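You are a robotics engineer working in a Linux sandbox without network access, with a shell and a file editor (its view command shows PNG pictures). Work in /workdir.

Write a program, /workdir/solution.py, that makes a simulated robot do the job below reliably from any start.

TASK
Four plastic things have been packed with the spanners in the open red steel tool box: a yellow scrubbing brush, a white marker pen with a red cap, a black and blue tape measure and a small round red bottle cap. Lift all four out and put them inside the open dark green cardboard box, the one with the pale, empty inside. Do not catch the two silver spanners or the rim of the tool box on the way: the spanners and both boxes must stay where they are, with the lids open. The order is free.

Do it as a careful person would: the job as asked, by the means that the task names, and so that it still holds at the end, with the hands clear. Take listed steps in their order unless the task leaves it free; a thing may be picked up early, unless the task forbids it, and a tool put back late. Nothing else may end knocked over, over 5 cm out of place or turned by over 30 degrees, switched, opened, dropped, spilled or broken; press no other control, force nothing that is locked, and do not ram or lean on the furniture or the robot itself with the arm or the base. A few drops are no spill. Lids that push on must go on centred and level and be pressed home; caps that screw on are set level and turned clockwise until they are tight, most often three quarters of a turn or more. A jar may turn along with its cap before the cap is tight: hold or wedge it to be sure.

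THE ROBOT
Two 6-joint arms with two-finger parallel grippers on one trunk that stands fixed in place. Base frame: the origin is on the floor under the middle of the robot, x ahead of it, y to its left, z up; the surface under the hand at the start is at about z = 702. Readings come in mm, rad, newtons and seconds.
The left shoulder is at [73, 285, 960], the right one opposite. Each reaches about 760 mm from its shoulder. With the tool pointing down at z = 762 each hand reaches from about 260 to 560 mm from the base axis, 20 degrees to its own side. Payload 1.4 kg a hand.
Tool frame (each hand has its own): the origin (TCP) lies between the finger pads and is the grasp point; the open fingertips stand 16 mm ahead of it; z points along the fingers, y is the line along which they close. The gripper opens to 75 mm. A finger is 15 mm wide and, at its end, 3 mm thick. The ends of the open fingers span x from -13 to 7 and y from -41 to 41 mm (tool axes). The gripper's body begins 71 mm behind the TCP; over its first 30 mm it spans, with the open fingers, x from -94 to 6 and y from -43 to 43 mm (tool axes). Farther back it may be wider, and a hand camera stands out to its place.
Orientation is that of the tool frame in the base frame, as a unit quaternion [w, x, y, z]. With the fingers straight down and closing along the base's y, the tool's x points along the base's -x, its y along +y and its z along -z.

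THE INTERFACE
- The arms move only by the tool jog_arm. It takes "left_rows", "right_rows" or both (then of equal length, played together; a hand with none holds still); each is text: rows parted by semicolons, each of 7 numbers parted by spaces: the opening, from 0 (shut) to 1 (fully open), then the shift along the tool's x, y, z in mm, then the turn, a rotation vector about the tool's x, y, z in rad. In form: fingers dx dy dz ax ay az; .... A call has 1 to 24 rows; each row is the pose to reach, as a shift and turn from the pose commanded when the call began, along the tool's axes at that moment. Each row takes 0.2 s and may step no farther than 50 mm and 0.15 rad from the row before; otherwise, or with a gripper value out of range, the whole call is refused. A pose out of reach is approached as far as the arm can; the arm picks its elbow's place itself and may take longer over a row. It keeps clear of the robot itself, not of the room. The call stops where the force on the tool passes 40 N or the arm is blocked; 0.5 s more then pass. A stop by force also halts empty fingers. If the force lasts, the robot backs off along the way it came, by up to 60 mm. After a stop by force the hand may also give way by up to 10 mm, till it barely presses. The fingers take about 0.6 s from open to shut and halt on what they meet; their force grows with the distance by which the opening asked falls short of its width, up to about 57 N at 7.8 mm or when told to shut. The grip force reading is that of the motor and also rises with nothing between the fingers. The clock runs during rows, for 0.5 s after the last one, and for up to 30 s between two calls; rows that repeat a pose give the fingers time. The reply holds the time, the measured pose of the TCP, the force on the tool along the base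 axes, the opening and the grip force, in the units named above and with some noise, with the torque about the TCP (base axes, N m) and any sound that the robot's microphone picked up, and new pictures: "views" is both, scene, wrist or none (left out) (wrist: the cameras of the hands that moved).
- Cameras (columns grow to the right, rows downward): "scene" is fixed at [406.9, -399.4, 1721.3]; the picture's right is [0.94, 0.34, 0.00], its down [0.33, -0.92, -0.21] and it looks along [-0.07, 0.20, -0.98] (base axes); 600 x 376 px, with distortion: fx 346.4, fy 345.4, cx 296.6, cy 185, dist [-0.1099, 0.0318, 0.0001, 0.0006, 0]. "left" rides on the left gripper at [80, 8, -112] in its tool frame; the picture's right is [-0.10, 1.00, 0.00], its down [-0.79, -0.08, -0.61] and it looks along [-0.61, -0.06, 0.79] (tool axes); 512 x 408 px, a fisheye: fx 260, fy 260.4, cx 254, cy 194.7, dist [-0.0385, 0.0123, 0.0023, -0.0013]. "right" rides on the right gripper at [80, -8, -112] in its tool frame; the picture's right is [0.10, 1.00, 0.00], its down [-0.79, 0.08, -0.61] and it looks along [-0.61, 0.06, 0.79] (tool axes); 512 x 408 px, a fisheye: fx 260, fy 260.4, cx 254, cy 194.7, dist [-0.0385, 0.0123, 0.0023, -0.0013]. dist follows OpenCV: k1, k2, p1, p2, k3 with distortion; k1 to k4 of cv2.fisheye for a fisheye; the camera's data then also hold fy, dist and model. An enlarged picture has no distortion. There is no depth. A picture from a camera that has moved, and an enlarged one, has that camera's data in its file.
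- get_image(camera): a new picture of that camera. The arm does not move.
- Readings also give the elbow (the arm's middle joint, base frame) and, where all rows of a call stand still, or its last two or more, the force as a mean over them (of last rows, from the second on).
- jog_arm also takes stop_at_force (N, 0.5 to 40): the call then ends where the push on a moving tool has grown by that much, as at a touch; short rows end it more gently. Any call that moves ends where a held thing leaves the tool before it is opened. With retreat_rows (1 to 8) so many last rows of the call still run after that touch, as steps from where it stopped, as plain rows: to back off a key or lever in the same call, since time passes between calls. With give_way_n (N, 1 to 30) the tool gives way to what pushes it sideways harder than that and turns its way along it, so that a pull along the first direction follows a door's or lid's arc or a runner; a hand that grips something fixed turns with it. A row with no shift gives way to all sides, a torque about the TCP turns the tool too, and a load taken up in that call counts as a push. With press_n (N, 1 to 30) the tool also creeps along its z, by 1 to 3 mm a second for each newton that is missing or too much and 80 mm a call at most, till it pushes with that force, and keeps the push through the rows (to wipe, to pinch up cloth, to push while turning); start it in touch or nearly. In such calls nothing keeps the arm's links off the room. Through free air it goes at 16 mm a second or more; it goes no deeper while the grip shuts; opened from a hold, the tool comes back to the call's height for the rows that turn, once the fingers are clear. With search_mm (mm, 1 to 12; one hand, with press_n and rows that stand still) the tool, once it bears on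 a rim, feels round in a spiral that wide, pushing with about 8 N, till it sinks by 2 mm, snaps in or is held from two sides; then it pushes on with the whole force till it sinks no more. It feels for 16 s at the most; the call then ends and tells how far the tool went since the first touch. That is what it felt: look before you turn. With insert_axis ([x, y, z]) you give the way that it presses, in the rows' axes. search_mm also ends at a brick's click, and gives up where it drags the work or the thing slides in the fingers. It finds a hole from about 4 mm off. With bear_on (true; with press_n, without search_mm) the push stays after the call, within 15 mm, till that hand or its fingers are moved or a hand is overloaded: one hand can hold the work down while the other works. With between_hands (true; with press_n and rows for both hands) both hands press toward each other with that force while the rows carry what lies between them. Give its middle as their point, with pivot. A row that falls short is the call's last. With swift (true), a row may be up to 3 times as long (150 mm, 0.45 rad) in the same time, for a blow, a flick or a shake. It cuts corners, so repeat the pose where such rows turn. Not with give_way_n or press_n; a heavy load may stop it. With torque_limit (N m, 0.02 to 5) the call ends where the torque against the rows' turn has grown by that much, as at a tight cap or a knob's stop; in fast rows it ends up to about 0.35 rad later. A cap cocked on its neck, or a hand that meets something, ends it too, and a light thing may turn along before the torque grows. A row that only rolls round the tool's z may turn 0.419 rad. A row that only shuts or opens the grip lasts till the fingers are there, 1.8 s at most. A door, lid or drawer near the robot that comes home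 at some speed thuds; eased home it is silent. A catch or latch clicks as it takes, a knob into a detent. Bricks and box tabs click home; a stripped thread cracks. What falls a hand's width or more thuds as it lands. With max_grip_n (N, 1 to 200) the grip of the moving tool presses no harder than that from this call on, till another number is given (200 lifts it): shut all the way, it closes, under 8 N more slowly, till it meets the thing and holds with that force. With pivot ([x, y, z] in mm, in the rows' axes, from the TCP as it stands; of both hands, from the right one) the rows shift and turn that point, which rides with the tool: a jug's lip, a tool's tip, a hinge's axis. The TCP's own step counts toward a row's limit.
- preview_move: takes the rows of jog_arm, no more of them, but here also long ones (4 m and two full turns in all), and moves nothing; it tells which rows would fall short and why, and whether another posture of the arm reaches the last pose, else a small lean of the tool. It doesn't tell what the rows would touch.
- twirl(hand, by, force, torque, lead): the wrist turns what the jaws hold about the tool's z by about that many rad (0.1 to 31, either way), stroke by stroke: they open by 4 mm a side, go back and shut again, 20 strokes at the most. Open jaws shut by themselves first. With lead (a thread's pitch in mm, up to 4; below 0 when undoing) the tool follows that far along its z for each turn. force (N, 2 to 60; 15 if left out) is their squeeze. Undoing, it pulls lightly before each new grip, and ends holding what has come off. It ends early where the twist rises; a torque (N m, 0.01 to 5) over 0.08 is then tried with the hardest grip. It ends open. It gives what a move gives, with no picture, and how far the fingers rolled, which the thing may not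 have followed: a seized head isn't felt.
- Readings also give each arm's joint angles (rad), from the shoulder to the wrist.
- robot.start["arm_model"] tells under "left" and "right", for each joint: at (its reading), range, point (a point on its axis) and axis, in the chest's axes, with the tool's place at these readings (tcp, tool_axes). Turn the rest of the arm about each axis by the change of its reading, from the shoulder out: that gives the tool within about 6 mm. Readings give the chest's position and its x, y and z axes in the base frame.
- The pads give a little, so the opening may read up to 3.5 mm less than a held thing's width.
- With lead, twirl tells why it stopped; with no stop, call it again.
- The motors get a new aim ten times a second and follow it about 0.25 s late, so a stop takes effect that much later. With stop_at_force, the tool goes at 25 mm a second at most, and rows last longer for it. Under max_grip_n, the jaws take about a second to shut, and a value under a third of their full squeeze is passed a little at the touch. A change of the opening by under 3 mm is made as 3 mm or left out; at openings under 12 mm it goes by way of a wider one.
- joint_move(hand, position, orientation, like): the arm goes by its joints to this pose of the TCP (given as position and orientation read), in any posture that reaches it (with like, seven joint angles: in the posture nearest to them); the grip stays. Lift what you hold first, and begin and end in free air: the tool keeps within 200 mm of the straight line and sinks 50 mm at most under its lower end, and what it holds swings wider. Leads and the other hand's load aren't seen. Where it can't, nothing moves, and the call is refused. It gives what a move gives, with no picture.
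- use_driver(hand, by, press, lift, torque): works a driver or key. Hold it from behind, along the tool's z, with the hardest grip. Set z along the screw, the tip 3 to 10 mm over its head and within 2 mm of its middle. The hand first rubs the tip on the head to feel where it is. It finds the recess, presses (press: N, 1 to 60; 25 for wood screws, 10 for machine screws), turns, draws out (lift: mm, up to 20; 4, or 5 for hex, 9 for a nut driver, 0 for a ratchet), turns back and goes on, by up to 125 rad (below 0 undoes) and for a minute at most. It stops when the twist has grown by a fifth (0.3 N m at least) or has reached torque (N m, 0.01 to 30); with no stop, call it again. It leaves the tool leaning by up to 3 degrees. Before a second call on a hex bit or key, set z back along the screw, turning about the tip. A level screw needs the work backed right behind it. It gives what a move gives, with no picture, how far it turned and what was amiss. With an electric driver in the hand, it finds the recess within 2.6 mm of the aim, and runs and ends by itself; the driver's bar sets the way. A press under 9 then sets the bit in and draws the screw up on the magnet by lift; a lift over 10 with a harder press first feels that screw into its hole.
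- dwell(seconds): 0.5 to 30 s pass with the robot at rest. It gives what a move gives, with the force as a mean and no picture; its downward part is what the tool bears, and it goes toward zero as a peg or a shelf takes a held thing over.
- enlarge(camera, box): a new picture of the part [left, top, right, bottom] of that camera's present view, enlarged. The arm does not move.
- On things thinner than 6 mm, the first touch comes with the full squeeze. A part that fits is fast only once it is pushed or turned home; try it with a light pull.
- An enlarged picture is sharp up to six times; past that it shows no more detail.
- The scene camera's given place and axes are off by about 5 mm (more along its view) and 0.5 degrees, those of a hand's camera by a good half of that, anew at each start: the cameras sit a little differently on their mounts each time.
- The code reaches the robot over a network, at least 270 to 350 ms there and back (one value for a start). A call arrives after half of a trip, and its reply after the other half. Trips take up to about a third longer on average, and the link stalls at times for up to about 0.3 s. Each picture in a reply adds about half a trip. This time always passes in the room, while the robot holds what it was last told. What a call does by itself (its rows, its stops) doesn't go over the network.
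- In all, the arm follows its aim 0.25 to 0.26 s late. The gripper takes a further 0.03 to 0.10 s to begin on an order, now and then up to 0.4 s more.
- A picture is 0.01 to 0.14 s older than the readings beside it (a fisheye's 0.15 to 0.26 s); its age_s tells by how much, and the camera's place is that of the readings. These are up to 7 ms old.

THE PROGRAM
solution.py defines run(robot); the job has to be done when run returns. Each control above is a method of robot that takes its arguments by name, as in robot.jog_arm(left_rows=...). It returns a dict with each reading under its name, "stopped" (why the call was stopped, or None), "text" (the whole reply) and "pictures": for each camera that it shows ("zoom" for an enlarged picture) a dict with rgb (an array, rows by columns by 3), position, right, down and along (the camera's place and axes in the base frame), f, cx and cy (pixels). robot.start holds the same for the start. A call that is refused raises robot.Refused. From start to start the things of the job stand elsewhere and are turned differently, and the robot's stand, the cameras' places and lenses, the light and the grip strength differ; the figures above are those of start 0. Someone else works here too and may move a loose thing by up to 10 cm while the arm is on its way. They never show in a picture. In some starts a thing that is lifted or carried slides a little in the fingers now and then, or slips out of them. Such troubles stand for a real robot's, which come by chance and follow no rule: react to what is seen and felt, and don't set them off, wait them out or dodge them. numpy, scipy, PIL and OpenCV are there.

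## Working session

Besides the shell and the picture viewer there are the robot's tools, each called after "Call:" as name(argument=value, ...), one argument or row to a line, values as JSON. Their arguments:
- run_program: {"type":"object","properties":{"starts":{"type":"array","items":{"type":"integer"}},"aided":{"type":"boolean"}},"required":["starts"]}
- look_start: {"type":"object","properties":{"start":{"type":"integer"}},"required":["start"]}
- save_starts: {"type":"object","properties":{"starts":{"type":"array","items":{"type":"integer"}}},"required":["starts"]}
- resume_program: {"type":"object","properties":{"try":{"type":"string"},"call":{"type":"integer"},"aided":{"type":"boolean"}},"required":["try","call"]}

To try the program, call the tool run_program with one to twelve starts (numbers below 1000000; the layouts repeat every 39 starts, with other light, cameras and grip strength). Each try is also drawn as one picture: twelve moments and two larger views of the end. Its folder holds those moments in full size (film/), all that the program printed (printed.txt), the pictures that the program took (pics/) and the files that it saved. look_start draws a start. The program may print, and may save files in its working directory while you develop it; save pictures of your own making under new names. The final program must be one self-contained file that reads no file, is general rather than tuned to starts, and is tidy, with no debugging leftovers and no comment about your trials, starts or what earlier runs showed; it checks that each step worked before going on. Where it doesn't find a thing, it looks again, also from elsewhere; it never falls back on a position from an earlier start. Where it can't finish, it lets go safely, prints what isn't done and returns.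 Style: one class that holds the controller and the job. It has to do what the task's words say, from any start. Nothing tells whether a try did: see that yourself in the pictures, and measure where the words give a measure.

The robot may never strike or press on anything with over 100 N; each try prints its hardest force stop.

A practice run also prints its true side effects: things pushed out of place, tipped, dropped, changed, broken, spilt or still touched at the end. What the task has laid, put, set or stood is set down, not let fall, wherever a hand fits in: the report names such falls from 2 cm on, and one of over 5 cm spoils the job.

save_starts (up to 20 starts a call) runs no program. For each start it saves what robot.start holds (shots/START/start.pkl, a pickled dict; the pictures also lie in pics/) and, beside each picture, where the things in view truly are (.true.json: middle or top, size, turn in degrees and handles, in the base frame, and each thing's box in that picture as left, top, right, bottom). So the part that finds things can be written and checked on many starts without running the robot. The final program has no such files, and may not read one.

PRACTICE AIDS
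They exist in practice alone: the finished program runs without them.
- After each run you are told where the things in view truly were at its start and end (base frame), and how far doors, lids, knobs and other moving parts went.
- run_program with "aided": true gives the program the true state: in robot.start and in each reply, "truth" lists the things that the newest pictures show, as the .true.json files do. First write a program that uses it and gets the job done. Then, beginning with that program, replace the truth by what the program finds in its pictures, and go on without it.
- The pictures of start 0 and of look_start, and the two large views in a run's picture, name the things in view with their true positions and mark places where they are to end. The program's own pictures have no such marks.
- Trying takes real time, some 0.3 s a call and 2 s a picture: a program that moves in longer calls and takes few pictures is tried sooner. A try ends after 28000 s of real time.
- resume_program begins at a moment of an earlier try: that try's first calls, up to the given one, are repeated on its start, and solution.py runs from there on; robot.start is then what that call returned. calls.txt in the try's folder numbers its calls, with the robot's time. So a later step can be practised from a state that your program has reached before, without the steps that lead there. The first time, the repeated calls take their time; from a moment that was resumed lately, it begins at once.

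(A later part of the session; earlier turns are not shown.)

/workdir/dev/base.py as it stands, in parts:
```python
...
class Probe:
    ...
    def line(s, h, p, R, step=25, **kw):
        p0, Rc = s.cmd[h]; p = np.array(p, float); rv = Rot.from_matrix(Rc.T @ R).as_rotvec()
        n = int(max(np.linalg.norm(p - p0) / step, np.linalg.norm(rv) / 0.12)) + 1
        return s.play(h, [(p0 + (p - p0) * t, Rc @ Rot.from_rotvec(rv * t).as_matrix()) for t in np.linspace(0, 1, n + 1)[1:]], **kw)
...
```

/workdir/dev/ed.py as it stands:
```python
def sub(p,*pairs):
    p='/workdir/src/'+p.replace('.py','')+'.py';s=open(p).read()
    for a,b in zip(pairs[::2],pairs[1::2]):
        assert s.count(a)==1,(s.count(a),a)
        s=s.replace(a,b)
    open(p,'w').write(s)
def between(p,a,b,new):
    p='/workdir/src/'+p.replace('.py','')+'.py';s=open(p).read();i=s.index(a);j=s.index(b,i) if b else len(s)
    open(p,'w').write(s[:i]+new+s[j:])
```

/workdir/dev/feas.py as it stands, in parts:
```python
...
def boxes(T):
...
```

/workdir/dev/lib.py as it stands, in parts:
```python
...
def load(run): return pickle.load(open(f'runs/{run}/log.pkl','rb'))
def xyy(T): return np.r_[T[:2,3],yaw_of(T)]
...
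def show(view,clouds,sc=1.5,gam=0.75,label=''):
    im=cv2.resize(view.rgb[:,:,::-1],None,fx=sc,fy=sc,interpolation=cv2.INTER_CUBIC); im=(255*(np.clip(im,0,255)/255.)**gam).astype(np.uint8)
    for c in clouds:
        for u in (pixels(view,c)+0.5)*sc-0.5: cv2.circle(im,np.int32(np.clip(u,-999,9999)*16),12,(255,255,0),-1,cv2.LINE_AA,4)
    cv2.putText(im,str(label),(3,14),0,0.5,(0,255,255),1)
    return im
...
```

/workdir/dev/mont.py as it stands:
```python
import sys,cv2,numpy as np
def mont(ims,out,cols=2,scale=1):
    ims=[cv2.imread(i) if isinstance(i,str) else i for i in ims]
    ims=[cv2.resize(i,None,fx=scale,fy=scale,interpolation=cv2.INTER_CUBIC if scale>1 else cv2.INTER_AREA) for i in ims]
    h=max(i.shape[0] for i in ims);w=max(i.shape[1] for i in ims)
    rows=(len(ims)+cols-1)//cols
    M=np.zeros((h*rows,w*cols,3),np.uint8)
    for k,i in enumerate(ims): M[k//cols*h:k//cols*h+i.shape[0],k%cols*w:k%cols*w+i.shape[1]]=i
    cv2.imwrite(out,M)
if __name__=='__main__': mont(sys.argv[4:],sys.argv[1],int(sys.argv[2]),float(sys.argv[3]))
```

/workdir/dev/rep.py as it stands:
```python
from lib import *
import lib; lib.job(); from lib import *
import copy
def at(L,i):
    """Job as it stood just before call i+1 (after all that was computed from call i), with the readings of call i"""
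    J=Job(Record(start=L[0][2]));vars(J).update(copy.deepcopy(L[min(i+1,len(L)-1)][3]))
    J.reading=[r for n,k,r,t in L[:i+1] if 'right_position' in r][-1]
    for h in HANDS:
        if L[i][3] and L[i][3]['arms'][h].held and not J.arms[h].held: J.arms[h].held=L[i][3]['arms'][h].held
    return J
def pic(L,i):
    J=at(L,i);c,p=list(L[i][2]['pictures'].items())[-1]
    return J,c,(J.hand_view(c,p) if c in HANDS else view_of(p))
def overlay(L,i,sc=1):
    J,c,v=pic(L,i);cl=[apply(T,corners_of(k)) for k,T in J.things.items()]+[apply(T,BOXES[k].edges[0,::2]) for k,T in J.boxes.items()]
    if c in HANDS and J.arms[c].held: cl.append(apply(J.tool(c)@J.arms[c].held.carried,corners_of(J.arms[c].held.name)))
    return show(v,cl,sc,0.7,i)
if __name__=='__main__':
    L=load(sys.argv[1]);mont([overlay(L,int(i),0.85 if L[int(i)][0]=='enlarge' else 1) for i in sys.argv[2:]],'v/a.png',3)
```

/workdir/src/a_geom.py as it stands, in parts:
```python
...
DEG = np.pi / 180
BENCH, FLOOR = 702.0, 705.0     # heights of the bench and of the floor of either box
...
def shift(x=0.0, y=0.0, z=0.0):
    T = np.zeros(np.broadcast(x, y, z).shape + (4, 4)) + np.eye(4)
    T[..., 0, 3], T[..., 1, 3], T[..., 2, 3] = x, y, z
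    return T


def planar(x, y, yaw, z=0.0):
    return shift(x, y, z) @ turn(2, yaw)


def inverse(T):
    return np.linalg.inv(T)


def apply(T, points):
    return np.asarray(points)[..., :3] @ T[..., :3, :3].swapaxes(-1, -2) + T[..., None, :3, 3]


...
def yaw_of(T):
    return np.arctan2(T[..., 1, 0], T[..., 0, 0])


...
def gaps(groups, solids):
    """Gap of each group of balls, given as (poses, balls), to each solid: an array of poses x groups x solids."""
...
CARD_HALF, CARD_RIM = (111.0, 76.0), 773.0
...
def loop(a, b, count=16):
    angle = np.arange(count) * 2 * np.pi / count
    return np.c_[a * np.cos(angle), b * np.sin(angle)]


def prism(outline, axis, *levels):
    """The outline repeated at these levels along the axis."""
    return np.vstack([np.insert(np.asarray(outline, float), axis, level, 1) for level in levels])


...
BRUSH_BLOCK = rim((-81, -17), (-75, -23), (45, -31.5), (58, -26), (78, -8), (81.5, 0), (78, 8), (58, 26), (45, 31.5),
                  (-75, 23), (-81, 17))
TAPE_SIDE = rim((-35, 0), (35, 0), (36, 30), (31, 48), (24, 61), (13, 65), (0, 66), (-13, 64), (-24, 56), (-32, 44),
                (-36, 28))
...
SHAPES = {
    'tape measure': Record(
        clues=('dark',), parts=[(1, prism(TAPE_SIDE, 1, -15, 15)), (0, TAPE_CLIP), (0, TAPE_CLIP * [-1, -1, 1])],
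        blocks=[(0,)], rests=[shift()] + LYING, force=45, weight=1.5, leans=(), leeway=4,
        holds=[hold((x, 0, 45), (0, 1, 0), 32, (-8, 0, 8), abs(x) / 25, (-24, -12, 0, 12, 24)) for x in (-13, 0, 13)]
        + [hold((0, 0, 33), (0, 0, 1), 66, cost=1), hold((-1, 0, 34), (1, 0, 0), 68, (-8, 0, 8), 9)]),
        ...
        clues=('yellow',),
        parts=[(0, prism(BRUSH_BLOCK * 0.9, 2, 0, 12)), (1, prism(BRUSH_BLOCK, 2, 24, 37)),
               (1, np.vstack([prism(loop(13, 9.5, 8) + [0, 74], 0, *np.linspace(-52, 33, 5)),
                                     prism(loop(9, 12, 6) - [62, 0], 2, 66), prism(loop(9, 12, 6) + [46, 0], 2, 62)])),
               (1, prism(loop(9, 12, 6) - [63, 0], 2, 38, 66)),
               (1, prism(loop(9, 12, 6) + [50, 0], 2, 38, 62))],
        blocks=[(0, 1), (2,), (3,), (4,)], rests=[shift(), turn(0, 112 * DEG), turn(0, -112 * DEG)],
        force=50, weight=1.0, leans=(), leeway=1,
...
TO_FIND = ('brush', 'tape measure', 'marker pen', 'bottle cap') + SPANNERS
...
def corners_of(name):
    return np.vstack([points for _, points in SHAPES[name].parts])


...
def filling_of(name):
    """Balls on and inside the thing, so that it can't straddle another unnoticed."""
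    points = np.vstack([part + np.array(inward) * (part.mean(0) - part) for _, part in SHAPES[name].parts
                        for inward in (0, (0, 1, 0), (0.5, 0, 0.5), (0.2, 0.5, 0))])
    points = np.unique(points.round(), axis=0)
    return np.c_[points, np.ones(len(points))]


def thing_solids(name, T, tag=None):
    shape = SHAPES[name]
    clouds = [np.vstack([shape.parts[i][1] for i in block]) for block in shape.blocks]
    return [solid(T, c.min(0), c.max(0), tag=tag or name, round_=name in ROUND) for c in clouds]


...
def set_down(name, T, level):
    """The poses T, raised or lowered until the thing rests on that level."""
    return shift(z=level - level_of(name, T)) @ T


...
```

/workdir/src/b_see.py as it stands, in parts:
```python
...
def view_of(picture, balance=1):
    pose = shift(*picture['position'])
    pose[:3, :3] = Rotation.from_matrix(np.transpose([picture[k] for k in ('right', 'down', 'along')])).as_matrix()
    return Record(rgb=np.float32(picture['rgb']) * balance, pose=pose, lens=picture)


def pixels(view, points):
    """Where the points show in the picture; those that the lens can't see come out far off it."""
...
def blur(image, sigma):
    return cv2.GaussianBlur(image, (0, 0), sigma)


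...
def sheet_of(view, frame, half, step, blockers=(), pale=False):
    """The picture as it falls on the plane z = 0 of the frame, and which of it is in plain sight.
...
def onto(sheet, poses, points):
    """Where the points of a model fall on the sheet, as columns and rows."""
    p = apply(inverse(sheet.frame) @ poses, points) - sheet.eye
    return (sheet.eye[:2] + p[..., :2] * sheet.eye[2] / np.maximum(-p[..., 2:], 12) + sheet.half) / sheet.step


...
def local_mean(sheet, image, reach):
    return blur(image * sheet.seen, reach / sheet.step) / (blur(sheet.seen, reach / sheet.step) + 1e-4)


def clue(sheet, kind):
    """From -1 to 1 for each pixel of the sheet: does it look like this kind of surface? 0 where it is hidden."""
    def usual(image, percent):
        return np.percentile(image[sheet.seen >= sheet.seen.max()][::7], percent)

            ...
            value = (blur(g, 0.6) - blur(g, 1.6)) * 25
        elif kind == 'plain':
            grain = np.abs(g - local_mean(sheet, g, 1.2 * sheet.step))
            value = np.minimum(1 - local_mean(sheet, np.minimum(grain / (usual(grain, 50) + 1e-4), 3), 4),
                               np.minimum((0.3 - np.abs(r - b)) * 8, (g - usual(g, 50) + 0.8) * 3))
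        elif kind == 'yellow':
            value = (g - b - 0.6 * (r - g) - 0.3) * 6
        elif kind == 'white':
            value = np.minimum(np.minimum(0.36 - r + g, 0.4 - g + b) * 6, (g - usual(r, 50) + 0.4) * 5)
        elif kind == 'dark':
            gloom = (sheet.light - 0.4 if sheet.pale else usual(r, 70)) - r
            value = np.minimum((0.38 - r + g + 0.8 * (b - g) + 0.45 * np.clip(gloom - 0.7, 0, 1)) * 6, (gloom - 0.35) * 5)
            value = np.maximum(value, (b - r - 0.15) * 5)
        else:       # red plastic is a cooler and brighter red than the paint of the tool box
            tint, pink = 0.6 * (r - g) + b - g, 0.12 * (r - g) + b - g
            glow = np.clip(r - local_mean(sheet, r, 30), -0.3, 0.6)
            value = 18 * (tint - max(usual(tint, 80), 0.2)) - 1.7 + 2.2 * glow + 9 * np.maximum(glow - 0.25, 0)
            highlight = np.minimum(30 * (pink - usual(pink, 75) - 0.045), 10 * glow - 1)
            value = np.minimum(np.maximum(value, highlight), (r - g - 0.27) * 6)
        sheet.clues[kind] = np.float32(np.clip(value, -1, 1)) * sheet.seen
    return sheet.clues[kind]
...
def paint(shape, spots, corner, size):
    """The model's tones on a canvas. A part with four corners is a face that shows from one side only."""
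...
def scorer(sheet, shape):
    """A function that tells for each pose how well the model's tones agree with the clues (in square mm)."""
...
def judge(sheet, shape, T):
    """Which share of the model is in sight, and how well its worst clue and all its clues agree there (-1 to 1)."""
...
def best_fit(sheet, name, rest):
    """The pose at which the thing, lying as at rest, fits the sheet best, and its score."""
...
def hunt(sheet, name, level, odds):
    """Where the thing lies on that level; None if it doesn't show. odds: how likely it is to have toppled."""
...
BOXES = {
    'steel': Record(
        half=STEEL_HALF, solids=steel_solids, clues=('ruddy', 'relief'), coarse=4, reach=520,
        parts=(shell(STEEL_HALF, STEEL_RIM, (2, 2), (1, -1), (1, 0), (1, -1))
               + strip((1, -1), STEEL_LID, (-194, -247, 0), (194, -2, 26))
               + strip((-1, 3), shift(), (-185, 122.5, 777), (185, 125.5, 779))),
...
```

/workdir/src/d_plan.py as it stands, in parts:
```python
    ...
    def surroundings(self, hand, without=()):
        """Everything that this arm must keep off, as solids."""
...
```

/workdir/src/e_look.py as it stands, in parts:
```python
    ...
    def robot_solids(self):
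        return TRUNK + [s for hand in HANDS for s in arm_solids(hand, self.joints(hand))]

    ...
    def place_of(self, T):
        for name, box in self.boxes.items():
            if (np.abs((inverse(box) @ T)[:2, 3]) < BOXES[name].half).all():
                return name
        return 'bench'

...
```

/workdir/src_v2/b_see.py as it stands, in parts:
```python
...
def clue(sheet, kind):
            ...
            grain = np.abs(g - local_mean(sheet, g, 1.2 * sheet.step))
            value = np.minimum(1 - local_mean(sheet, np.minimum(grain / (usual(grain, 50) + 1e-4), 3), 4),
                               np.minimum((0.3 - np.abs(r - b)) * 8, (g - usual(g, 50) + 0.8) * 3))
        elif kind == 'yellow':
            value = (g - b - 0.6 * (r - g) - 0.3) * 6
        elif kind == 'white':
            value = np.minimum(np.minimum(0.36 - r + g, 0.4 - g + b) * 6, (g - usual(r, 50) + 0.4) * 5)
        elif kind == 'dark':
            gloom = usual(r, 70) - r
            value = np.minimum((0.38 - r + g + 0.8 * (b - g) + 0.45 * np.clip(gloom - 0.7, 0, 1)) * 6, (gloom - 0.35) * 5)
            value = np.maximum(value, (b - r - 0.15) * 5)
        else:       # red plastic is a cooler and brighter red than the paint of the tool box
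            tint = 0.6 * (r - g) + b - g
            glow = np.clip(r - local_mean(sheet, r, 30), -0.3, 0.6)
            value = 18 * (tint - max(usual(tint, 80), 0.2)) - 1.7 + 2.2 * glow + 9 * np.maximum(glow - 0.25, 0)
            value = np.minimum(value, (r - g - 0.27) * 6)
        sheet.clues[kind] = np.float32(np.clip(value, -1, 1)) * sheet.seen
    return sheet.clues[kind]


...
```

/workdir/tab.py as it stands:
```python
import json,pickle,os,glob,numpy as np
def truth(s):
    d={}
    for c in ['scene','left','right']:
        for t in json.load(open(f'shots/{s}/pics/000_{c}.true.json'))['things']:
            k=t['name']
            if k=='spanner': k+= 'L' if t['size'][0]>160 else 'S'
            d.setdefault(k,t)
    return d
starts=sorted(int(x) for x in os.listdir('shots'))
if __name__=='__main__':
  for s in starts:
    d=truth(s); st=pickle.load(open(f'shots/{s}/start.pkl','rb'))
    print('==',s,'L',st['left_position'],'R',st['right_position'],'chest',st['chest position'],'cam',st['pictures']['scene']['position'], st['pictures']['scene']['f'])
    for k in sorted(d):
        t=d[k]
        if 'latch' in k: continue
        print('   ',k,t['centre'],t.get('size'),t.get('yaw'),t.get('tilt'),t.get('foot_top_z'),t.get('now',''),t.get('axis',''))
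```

View /workdir/v/a.png

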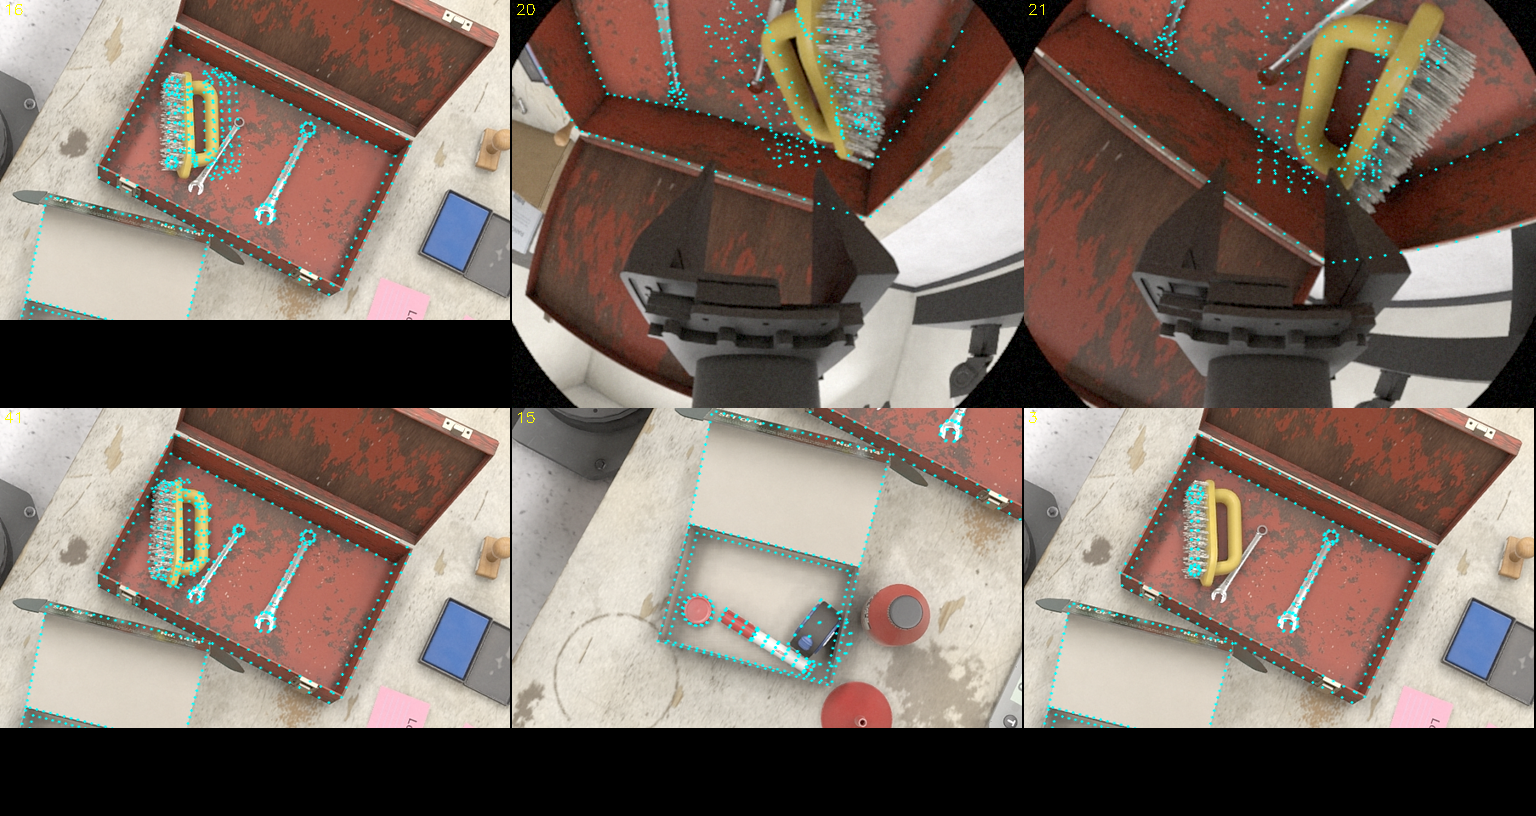

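```bash
cd /workdir && cat > /tmp/e.py <<'E'
from ed import *
sub('a_geom','''        parts=[(0, prism(BRUSH_BLOCK * 0.9, 2, 0, 12)), (1, prism(BRUSH_BLOCK, 2, 24, 37)),
''','''        parts=[(0, prism(BRUSH_BLOCK * 0.9, 2, 0, 12)), (1, prism(BRUSH_BLOCK, 2, 24, 37)),
''','''               (1, prism(loop(9, 12, 6) + [50, 0], 2, 38, 62))],
''','''               (1, prism(loop(9, 12, 6) + [50, 0], 2, 38, 62)), (0, BRUSH_UNDERSIDE)],
''','''TAPE_SIDE =''','''BRUSH_UNDERSIDE = prism([(-76, -21), (-76, 21), (62, 29), (62, -29)], 2, 23)
TAPE_SIDE =''')
E
./py /tmp/e.py; cat > dev/t_why.py <<'E'
"""RUN call place name: scores of every attitude"""
from rep import *
L=load(sys.argv[1]);i=int(sys.argv[2]);place=sys.argv[3];name=sys.argv[4];J=at(L,i+1 if L[i+1][0]=='enlarge' else i);v=view_of(L[i][2]['pictures']['zoom'],J.balance['scene'])
keep=sys.argv[5:];known=[s for k,T in J.things.items() if k in keep for s in thing_solids(k,T)]
fr=J.boxes[place]@shift(z=FLOOR+np.ptp(corners_of(name)[:,2])/2)
sheet=sheet_of(v,fr,BOXES[place].half,1.0,J.robot_solids()+J.surroundings(None,TO_FIND)[1:]+known,place!='steel');shape=SHAPES[name]
around = shift(*np.ptp(corners_of(name), axis=0)[:2, None] * [[0.5, -0.5, 0, 0], [0, 0, 0.6, -0.6]]);ims=[np.uint8(sheet.rgb[...,::-1].clip(0,255))]
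for rest in shape.rests:
    T,value=best_fit(sheet,name,set_down(name,rest,FLOOR));plan=planar(*T[:2,3],yaw_of(T))
    print(xyy(T)/[1,1,DEG],int(value),np.array(judge(sheet,shape,T))*100,scorer(sheet,shape)(plan@around@inverse(plan)@T)/value*100,gaps([(T[None],filling_of(name))],BOXES[place].solids(J.boxes[place])).min())
    c=paint(shape,onto(sheet,T,corners_of(name)),0,sheet.seen.shape[::-1])[...,0];k=clue(sheet,shape.clues[0])*127+128
    ims.append(np.uint8(np.dstack([k,k,c*200+50]).clip(0,255)))
mont(ims,'v/a.png',4)
E
./py dev/t_why.py 015_start64 3 steel brush; cp v/a.png v/b.png; ./py dev/t_why.py 015_start64 2 card 'tape measure'; ./py -c "
import cv2,numpy as np
a,b=cv2.imread('v/b.png'),cv2.imread('v/a.png');b=cv2.resize(b,(a.shape[1],b.shape[0]*a.shape[1]//b.shape[1]));cv2.imwrite('v/a.png',np.vstack([a,b]))"
```

```text
[514.9  83.6 -64.3] 2592 [99.5 30.  30. ] [ -74.6  -37.2 -164.9 -161.2] 24.126549
[461.2  69.5 120.5] 3250 [99.  58.4 58.4] [ -20.2  -55.4 -103.9 -100.3] 5.894203
[467.5  59.4 -62.7] 3564 [99.7 63.6 63.6] [-34.1 -17.9 -97.1 -99. ] 11.56617
[ 623.2 -304.9   80.3] 2165 [100.1  94.7  94.7] [34.  17.2  0.5 71.5] -1.3797092
[ 605.8 -302.3   81.8] 2330 [79.3 91.4 91.4] [24.4 29.3 23.1 69.6] -3.476841
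[ 605.9 -301.6  -99.2] 2351 [80.3 91.4 91.4] [27.5 25.6 69.2 24.2] -3.0377579
```

View /workdir/v/a.png

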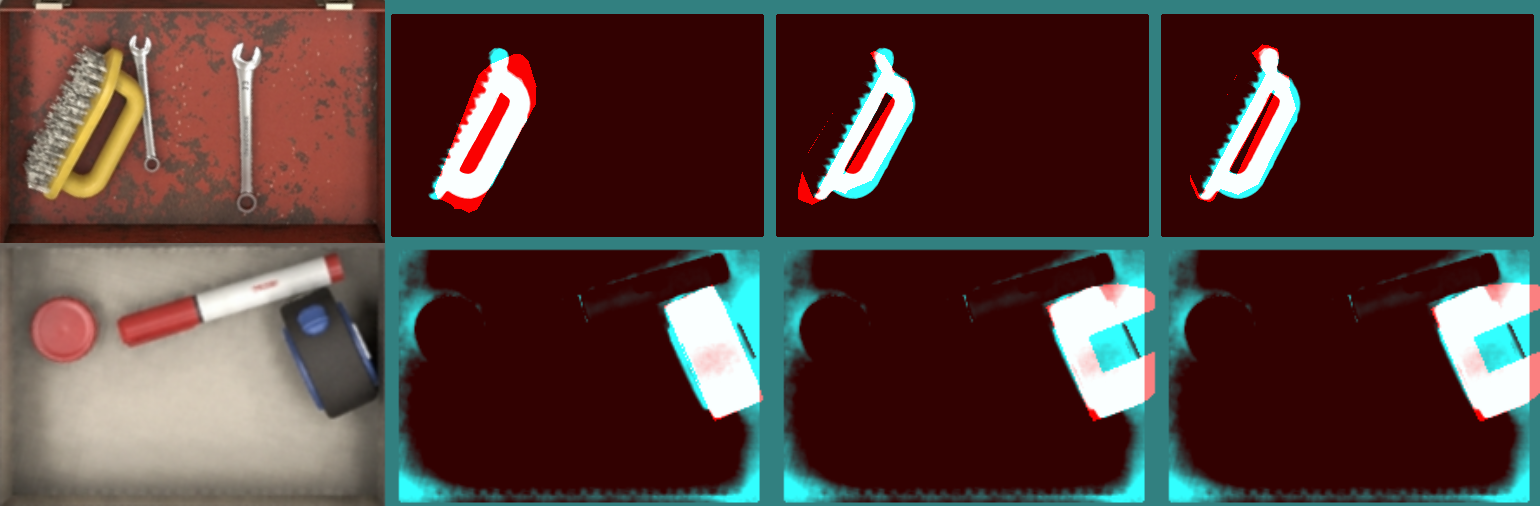

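```bash
cd /workdir && cat > dev/cardset.py <<'E'
"""collect card zooms with believed poses -> v/cardset.pkl"""
from rep import *
out=[]
for d in sorted(glob.glob('runs/01[012]_*')):
    run=d[5:];L=load(run)
    z=[i for i in range(1,len(L)-1) if L[i][0]=='enlarge' and L[i-1][0]=='get_image' and L[i+1][0]=='enlarge']
    last=None
    for i in z:
        J=at(L,i+1)
        if 'card' not in J.boxes: continue
        th={k:T for k,T in J.things.items() if J.place_of(T)=='card'}
        if th and set(th)!=last:
            out.append(Record(run=run,i=i,pic=L[i][2]['pictures']['zoom'],bal=J.balance['scene'],things=th,card=J.boxes['card'],fix=J.robot_solids()+J.surroundings(None,TO_FIND)[1:]))
        last=set(th)
pickle.dump(out,open('v/cardset.pkl','wb'));print(len(out))
E
./py dev/cardset.py; cat > /tmp/t1.py <<'E'
from lib import *
S=pickle.load(open('v/cardset.pkl','rb'));ims=[]
for o in [o for o in S if len(o.things)==3 and 'tape measure' in o.things][:20]:
    sh=sheet_of(view_of(o.pic,o.bal),o.card@shift(z=738),(120,85),1.0,o.fix,True)
    def mask(k): return np.abs(paint(SHAPES[k],onto(sh,o.things[k],corners_of(k)),0,sh.seen.shape[::-1])).max(-1)>0
    tm=cv2.erode(np.uint8(mask('tape measure')),np.ones((5,5)))>0;al=cv2.dilate(np.uint8(np.any([mask(k) for k in o.things],0)),np.ones((11,11)))>0
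    r,g,b=np.moveaxis(np.log(sh.rgb+4),-1,0);im=np.zeros((220,320,3),np.uint8)
    for v in np.arange(-0.2,0.5,0.1): cv2.line(im,(0,int(150-v*300)),(330,int(150-v*300)),(120 if abs(v)<0.01 else 40,)*3)
    for v in np.arange(0,3,0.5): cv2.line(im,(int(v*120),0),(int(v*120),250),(40,)*3)
    for m,c in ((~al&(sh.seen>0),(0,200,0)),(tm&(sh.seen>0),(80,80,255))):
        im[np.clip(150-(r-b)[m]*300,0,219).astype(int),np.clip((sh.light-r)[m]*120,0,319).astype(int)]=c
    cv2.putText(im,f'{o.run[9:]} {o.i}',(2,12),0,0.45,(0,255,255),1);im[-57:,:80]=cv2.resize(np.uint8(np.clip(sh.rgb[...,::-1],0,255)),(80,57),interpolation=cv2.INTER_AREA);ims.append(im)
mont(ims,'v/a.png',5)
E
./py /tmp/t1.py
```

```text
100
```

View /workdir/v/a.png

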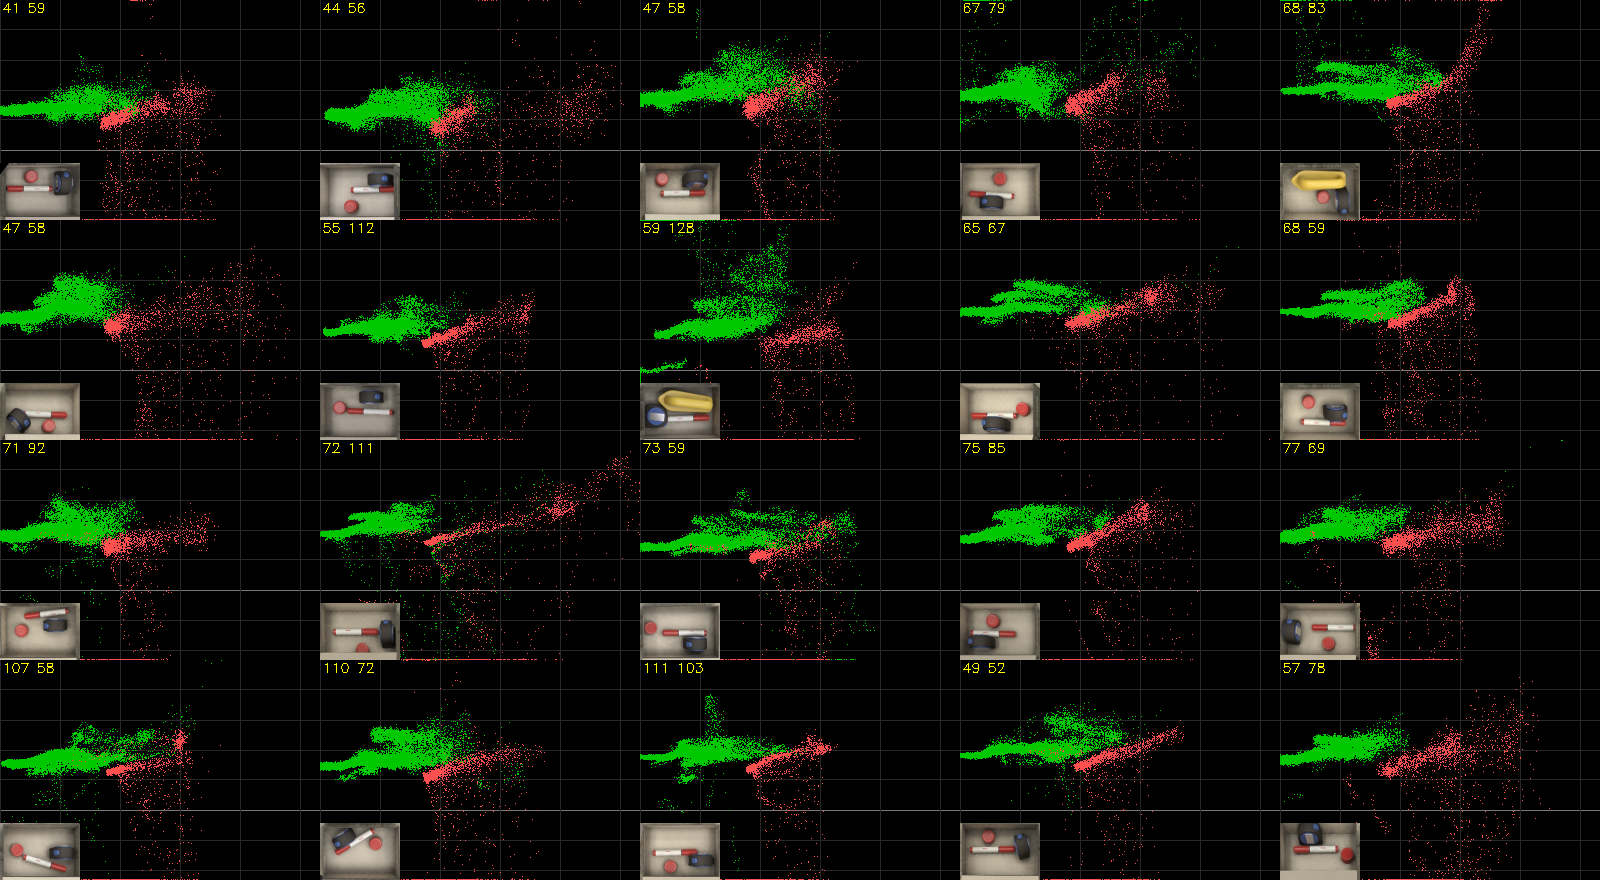

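```bash
cd /workdir && cat > dev/t_card.py <<'E'
from lib import *
from multiprocessing import Pool
S=pickle.load(open('v/cardset.pkl','rb'))
def one(o):
    v=view_of(o.pic,o.bal);found={};msg=[]
    for name in TO_FIND[:4]:
        known=[s for k,T in found.items() for s in thing_solids(k,T)]
        sh=sheet_of(v,o.card@shift(z=FLOOR+np.ptp(corners_of(name)[:,2])/2),CARD_HALF,1.0,o.fix+known,True)
        T=hunt(sh,name,FLOOR,0.72)
        if T is not None: found[name]=T
        if (T is None)!=(name not in o.things): msg.append(name[:4]+(' missed' if T is None else ' ghost'))
        elif T is not None:
            B=o.things[name];m=lambda X:apply(X,corners_of(name)).mean(0)[:2]
            if np.linalg.norm(m(T)-m(B))>6 or abs(T[2,2]-B[2,2])>0.2: msg.append(f'{name[:4]} off {np.linalg.norm(m(T)-m(B)):.0f} {T[2,2]:.0f}/{B[2,2]:.0f}')
    im=show(v,[apply(T,corners_of(k)) for k,T in found.items()],1.3,0.7);u=pixels(v,o.card[:3,3]+[0,0,730])*1.3
    im=cv2.getRectSubPix(im,(320,320),(float(u[0]),float(u[1])));cv2.putText(im,f'{o.run[9:]} {o.i} '+' '.join(msg),(2,12),0,0.4,(0,0,255))
    return msg,im
with Pool(2) as p: R=p.map(one,S)
bad=[r for r in R if r[0]];print(len(bad),[(o.run[9:],o.i,r[0]) for o,r in zip(S,R) if r[0]])
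if bad: mont([r[1] for r in bad[:15]],'v/a.png',5)
E
time ./py dev/t_card.py; cat > /tmp/e.py <<'E'
from ed import *
sub('b_see','''            gloom = (sheet.light - 0.4 if sheet.pale else usual(r, 70)) - r
''','''            gloom = usual(r, 70) - r
            if sheet.pale:      # shadows there are warmer than black plastic
                gloom = sheet.light - r - 0.52 - 4 * np.clip(r - b - usual(r - b, 40), -0.07, 0.1)
''')
E
./py /tmp/e.py; ./py dev/t_card.py
```

```text
52 [('41', 42, ['tape missed']), ('41', 59, ['tape missed']), ('41', 77, ['tape missed']), ('44', 38, ['tape off 19 0/1']), ('44', 56, ['tape off 19 0/1', 'mark missed']), ('44', 98, ['tape off 12 1/1']), ('47', 41, ['tape off 9 0/1']), ('47', 58, ['tape off 9 0/1']), ('47', 79, ['brus off 17 1/1', 'tape missed', 'mark off 81 1/1', 'bott missed']), ('67', 79, ['mark missed']), ('67', 131, ['tape off 9 1/1', 'mark missed']), ('68', 45, ['tape missed']), ('68', 64, ['tape missed']), ('68', 83, ['brus off 9 1/1', 'tape missed']), ('47', 78, ['mark missed']), ('59', 128, ['brus off 15 1/1']), ('65', 67, ['mark missed']), ('65', 84, ['brus off 11 1/1', 'mark off 30 1/1', 'bott off 138 0/1']), ('68', 78, ['brus off 13 1/1', 'tape off 25 1/1', 'mark off 23 1/1', 'bott missed']), ('71', 62, ['mark off 99 1/1']), ('71', 92, ['mark missed']), ('71', 111, ['mark off 99 1/1']), ('72', 71, ['tape off 6 1/1']), ('72', 111, ['tape off 7 1/1']), ('72', 150, ['brus off 11 1/1', 'mark missed']), ('73', 41, ['tape missed']), ('73', 59, ['tape missed']), ('73', 77, ['brus off 21 1/1', 'tape missed', 'mark missed', 'bott off 63 0/1']), ('75', 67, ['tape off 9 1/1']), ('75', 85, ['tape off 9 1/1']), ('77', 86, ['brus off 24 1/1', 'tape off 25 0/1', 'mark off 77 1/1', 'bott off 52 0/1']), ('107', 41, ['tape off 6 1/1']),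 ('107', 58, ['tape off 6 1/1']), ('107', 77, ['brus off 8 1/1', 'tape off 6 1/1', 'bott off 6 1/1']), ('110', 72, ['mark missed']), ('111', 59, ['tape off 7 1/1']), ('111', 103, ['tape off 6 1/1']), ('111', 123, ['tape off 8 1/1']), ('49', 37, ['tape missed']), ('49', 52, ['tape missed']), ('49', 69, ['tape missed']), ('57', 95, ['brus off 6 1/1', 'mark missed']), ('61', 115, ['brus off 8 1/1', 'mark off 15 1/1', 'bott missed']), ('63', 37, ['tape off 10 0/1']), ('63', 54, ['tape off 8 0/1', 'mark missed']), ('63', 72, ['brus off 6 1/1', 'tape missed', 'mark off 79 1/1', 'bott missed']), ('64', 54, ['tape off 8 1/1']), ('64', 71, ['tape off 8 1/1']), ('75', 127, ['mark missed', 'bott ghost']), ('94', 51, ['tape missed']), ('94', 83, ['tape missed']), ('94', 99, ['brus off 18 1/1', 'tape missed', 'mark missed', 'bott missed'])]
44 [('41', 42, ['tape missed']), ('41', 59, ['tape missed']), ('41', 77, ['tape missed']), ('44', 98, ['tape off 7 1/1']), ('47', 41, ['tape missed']), ('47', 58, ['tape off 12 1/1']), ('47', 79, ['brus off 17 1/1', 'tape off 13 1/1', 'mark missed']), ('67', 79, ['mark missed']), ('67', 131, ['tape off 10 1/1', 'mark missed']), ('68', 83, ['brus off 9 1/1']), ('47', 78, ['mark missed']), ('59', 128, ['brus off 15 1/1']), ('65', 67, ['mark missed']), ('65', 84, ['brus off 11 1/1', 'mark off 30 1/1', 'bott off 138 0/1']), ('68', 59, ['mark missed']), ('68', 78, ['brus off 14 1/1', 'tape off 24 1/1', 'mark off 23 1/1', 'bott missed']), ('71', 62, ['mark off 99 1/1']), ('71', 92, ['mark missed']), ('72', 71, ['tape off 8 1/1']), ('72', 111, ['tape off 7 1/1']), ('72', 150, ['brus off 11 1/1', 'mark missed']), ('73', 41, ['tape off 11 1/1']), ('73', 59, ['tape off 11 1/1']), ('73', 77, ['brus off 21 1/1', 'tape off 11 1/1', 'mark missed', 'bott off 64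 0/1']), ('75', 85, ['mark missed']), ('77', 86, ['brus off 24 1/1', 'mark missed']), ('107', 41, ['tape off 7 1/1']), ('107', 58, ['tape off 7 1/1']), ('107', 77, ['brus off 8 1/1', 'tape off 6 1/1', 'bott off 7 1/1']), ('110', 44, ['tape off 6 1/1']), ('110', 72, ['mark missed']), ('111', 59, ['tape off 7 1/1']), ('111', 103, ['tape off 7 1/1']), ('111', 123, ['tape off 7 1/1']), ('49', 37, ['tape off 6 1/1']), ('49', 69, ['tape off 6 1/1']), ('57', 95, ['brus off 6 1/1', 'mark missed']), ('61', 115, ['brus off 8 1/1', 'mark off 14 1/1', 'bott missed']), ('63', 54, ['mark missed']), ('63', 72, ['brus off 6 1/1', 'tape missed', 'mark off 79 1/1', 'bott missed']), ('64', 54, ['tape off 8 1/1']), ('64', 71, ['tape off 9 1/1']), ('75', 127, ['mark missed', 'bott ghost']), ('94', 99, ['brus off 18 1/1', 'tape off 45 0/1', 'mark missed', 'bott missed'])]
real	0m24.327s
user	0m44.391s
sys	0m1.139s
```

View /workdir/v/a.png

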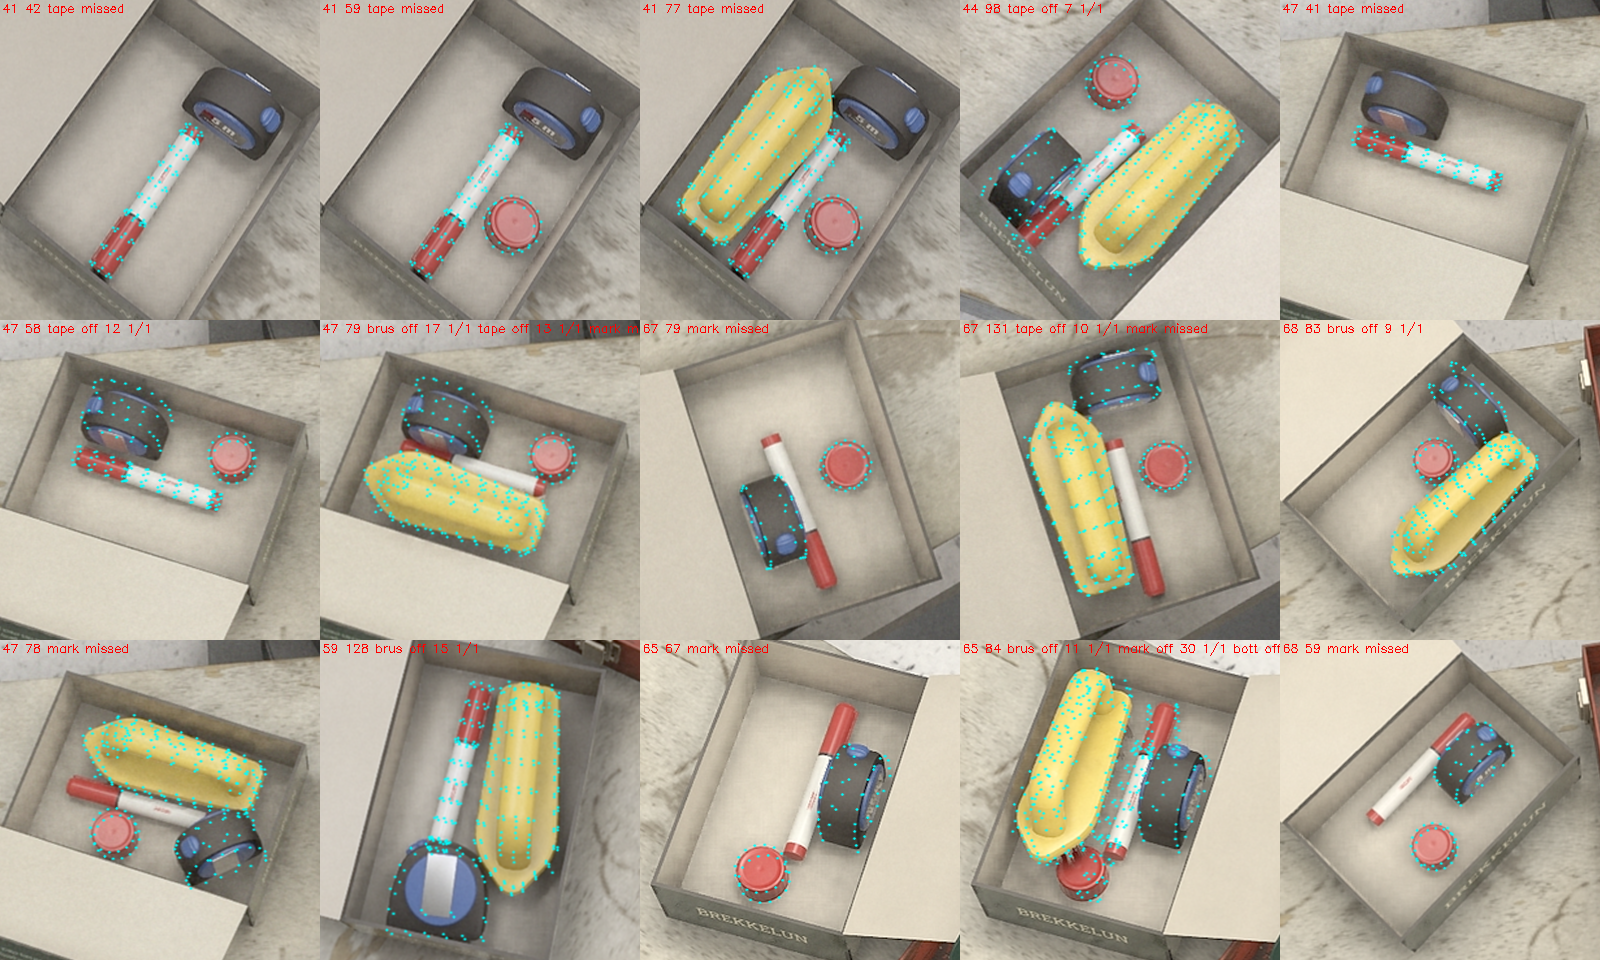

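```bash
cd /workdir && cat > /tmp/t1.py <<'E'
from lib import *
S=pickle.load(open('v/cardset.pkl','rb'));ims=[]
for o in [o for o in S if len(o.things)==3 and 'tape measure' in o.things][:18]:
    sh=sheet_of(view_of(o.pic,o.bal),o.card@shift(z=720),(111,76),1.0,o.fix,True)
    r,g,b=np.moveaxis(np.log(sh.rgb+4),-1,0)
    warm=blur(r-b,1);w0=np.percentile(warm[sh.seen>0],40)
    ground=cv2.medianBlur(np.uint8(np.clip(sh.rgb[...,1],0,255)),61);lift=g-np.log(ground+4.0)
    white=np.minimum(np.clip(4*lift-15*(warm-w0)-0.7,-1,1),np.clip(lift*4+1.5,-1,1))*sh.seen
    gr=lambda a:np.uint8(np.repeat(np.clip(a[...,None]*127+128,0,255),3,2))
    ims.append(np.hstack([np.uint8(np.clip(sh.rgb[...,::-1],0,255)),gr(clue(sh,'dark')),gr(white)]))
mont(ims,'v/a.png',3)
E
./py /tmp/t1.py
```

```text
(no output)
```

View /workdir/v/a.png

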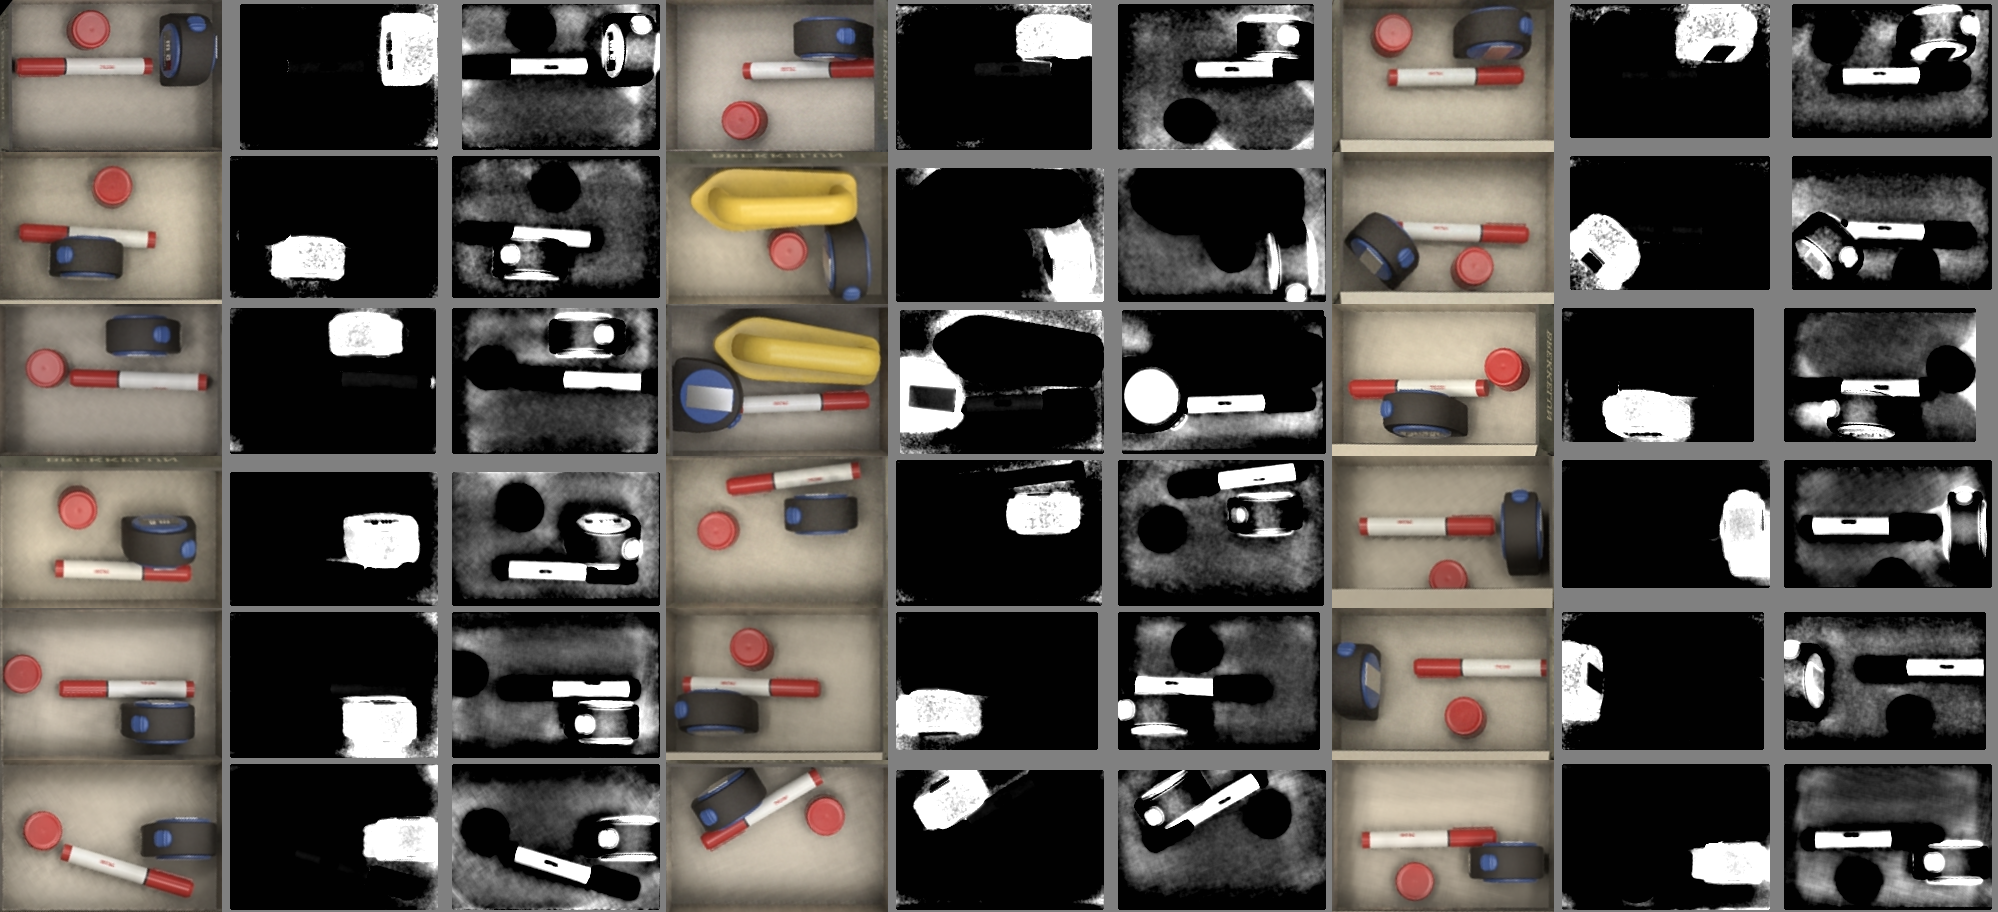

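```bash
cd /workdir && cat > /tmp/e.py <<'E'
from ed import *
sub('b_see','''(g - usual(r, 50) + 0.4) * 5)
''','''(g - usual(r, 50) + 0.4) * 5)
            if sheet.pale:
                warmth = blur(r - b, 1)
                value = np.minimum(value, 15 * (usual(warmth, 40) - warmth) + 3 * (g - local_mean(sheet, g, 15)) - 0.6)
''','''    around = shift(*np.ptp(corners_of(name), axis=0)[:2, None] * [[0.5, -0.5, 0, 0], [0, 0, 0.6, -0.6]])
''','''    length, *others = np.ptp(corners_of(name), axis=0)
    around = shift(*np.array([[0.5, -0.5, 0, 0], [0, 0, 0.6, -0.6]]) * [[length], [max(others)]])
''')
E
./py /tmp/e.py; ./py dev/t_card.py
```

```text
29 [('44', 98, ['tape off 7 1/1']), ('47', 41, ['tape off 13 1/1']), ('47', 58, ['tape off 12 1/1']), ('47', 79, ['brus off 17 1/1', 'tape off 13 1/1', 'mark off 11 1/1']), ('67', 48, ['mark off 10 1/1']), ('67', 79, ['mark off 10 1/1']), ('67', 131, ['tape off 10 1/1']), ('68', 83, ['brus off 9 1/1']), ('47', 78, ['brus off 6 1/1']), ('59', 128, ['brus off 15 1/1']), ('65', 84, ['brus off 11 1/1', 'bott off 6 1/1']), ('68', 78, ['brus off 13 1/1', 'tape off 25 1/1', 'mark off 24 1/1', 'bott missed']), ('72', 71, ['tape off 7 1/1']), ('72', 111, ['tape off 8 1/1']), ('72', 150, ['brus off 11 1/1', 'mark missed']), ('73', 41, ['tape off 10 1/1']), ('73', 59, ['tape off 11 1/1']), ('73', 77, ['brus off 21 1/1', 'tape off 11 1/1', 'bott missed']), ('77', 86, ['brus off 24 1/1', 'mark off 7 1/1']), ('107', 41, ['tape off 7 1/1']), ('107', 58, ['tape off 7 1/1']), ('107', 77, ['brus off 8 1/1', 'tape off 6 1/1', 'bott off 7 1/1']), ('111', 59, ['tape off 7 1/1']), ('111', 103, ['tape off 7 1/1']), ('111', 123, ['tape off 8 1/1']), ('57', 95, ['brus off 6 1/1', 'mark off 114 1/1', 'bott missed']), ('61', 115, ['brus off 9 1/1', 'bott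 missed']), ('63', 72, ['brus off 6 1/1']), ('94', 99, ['brus off 17 1/1', 'mark missed', 'bott missed'])]
```

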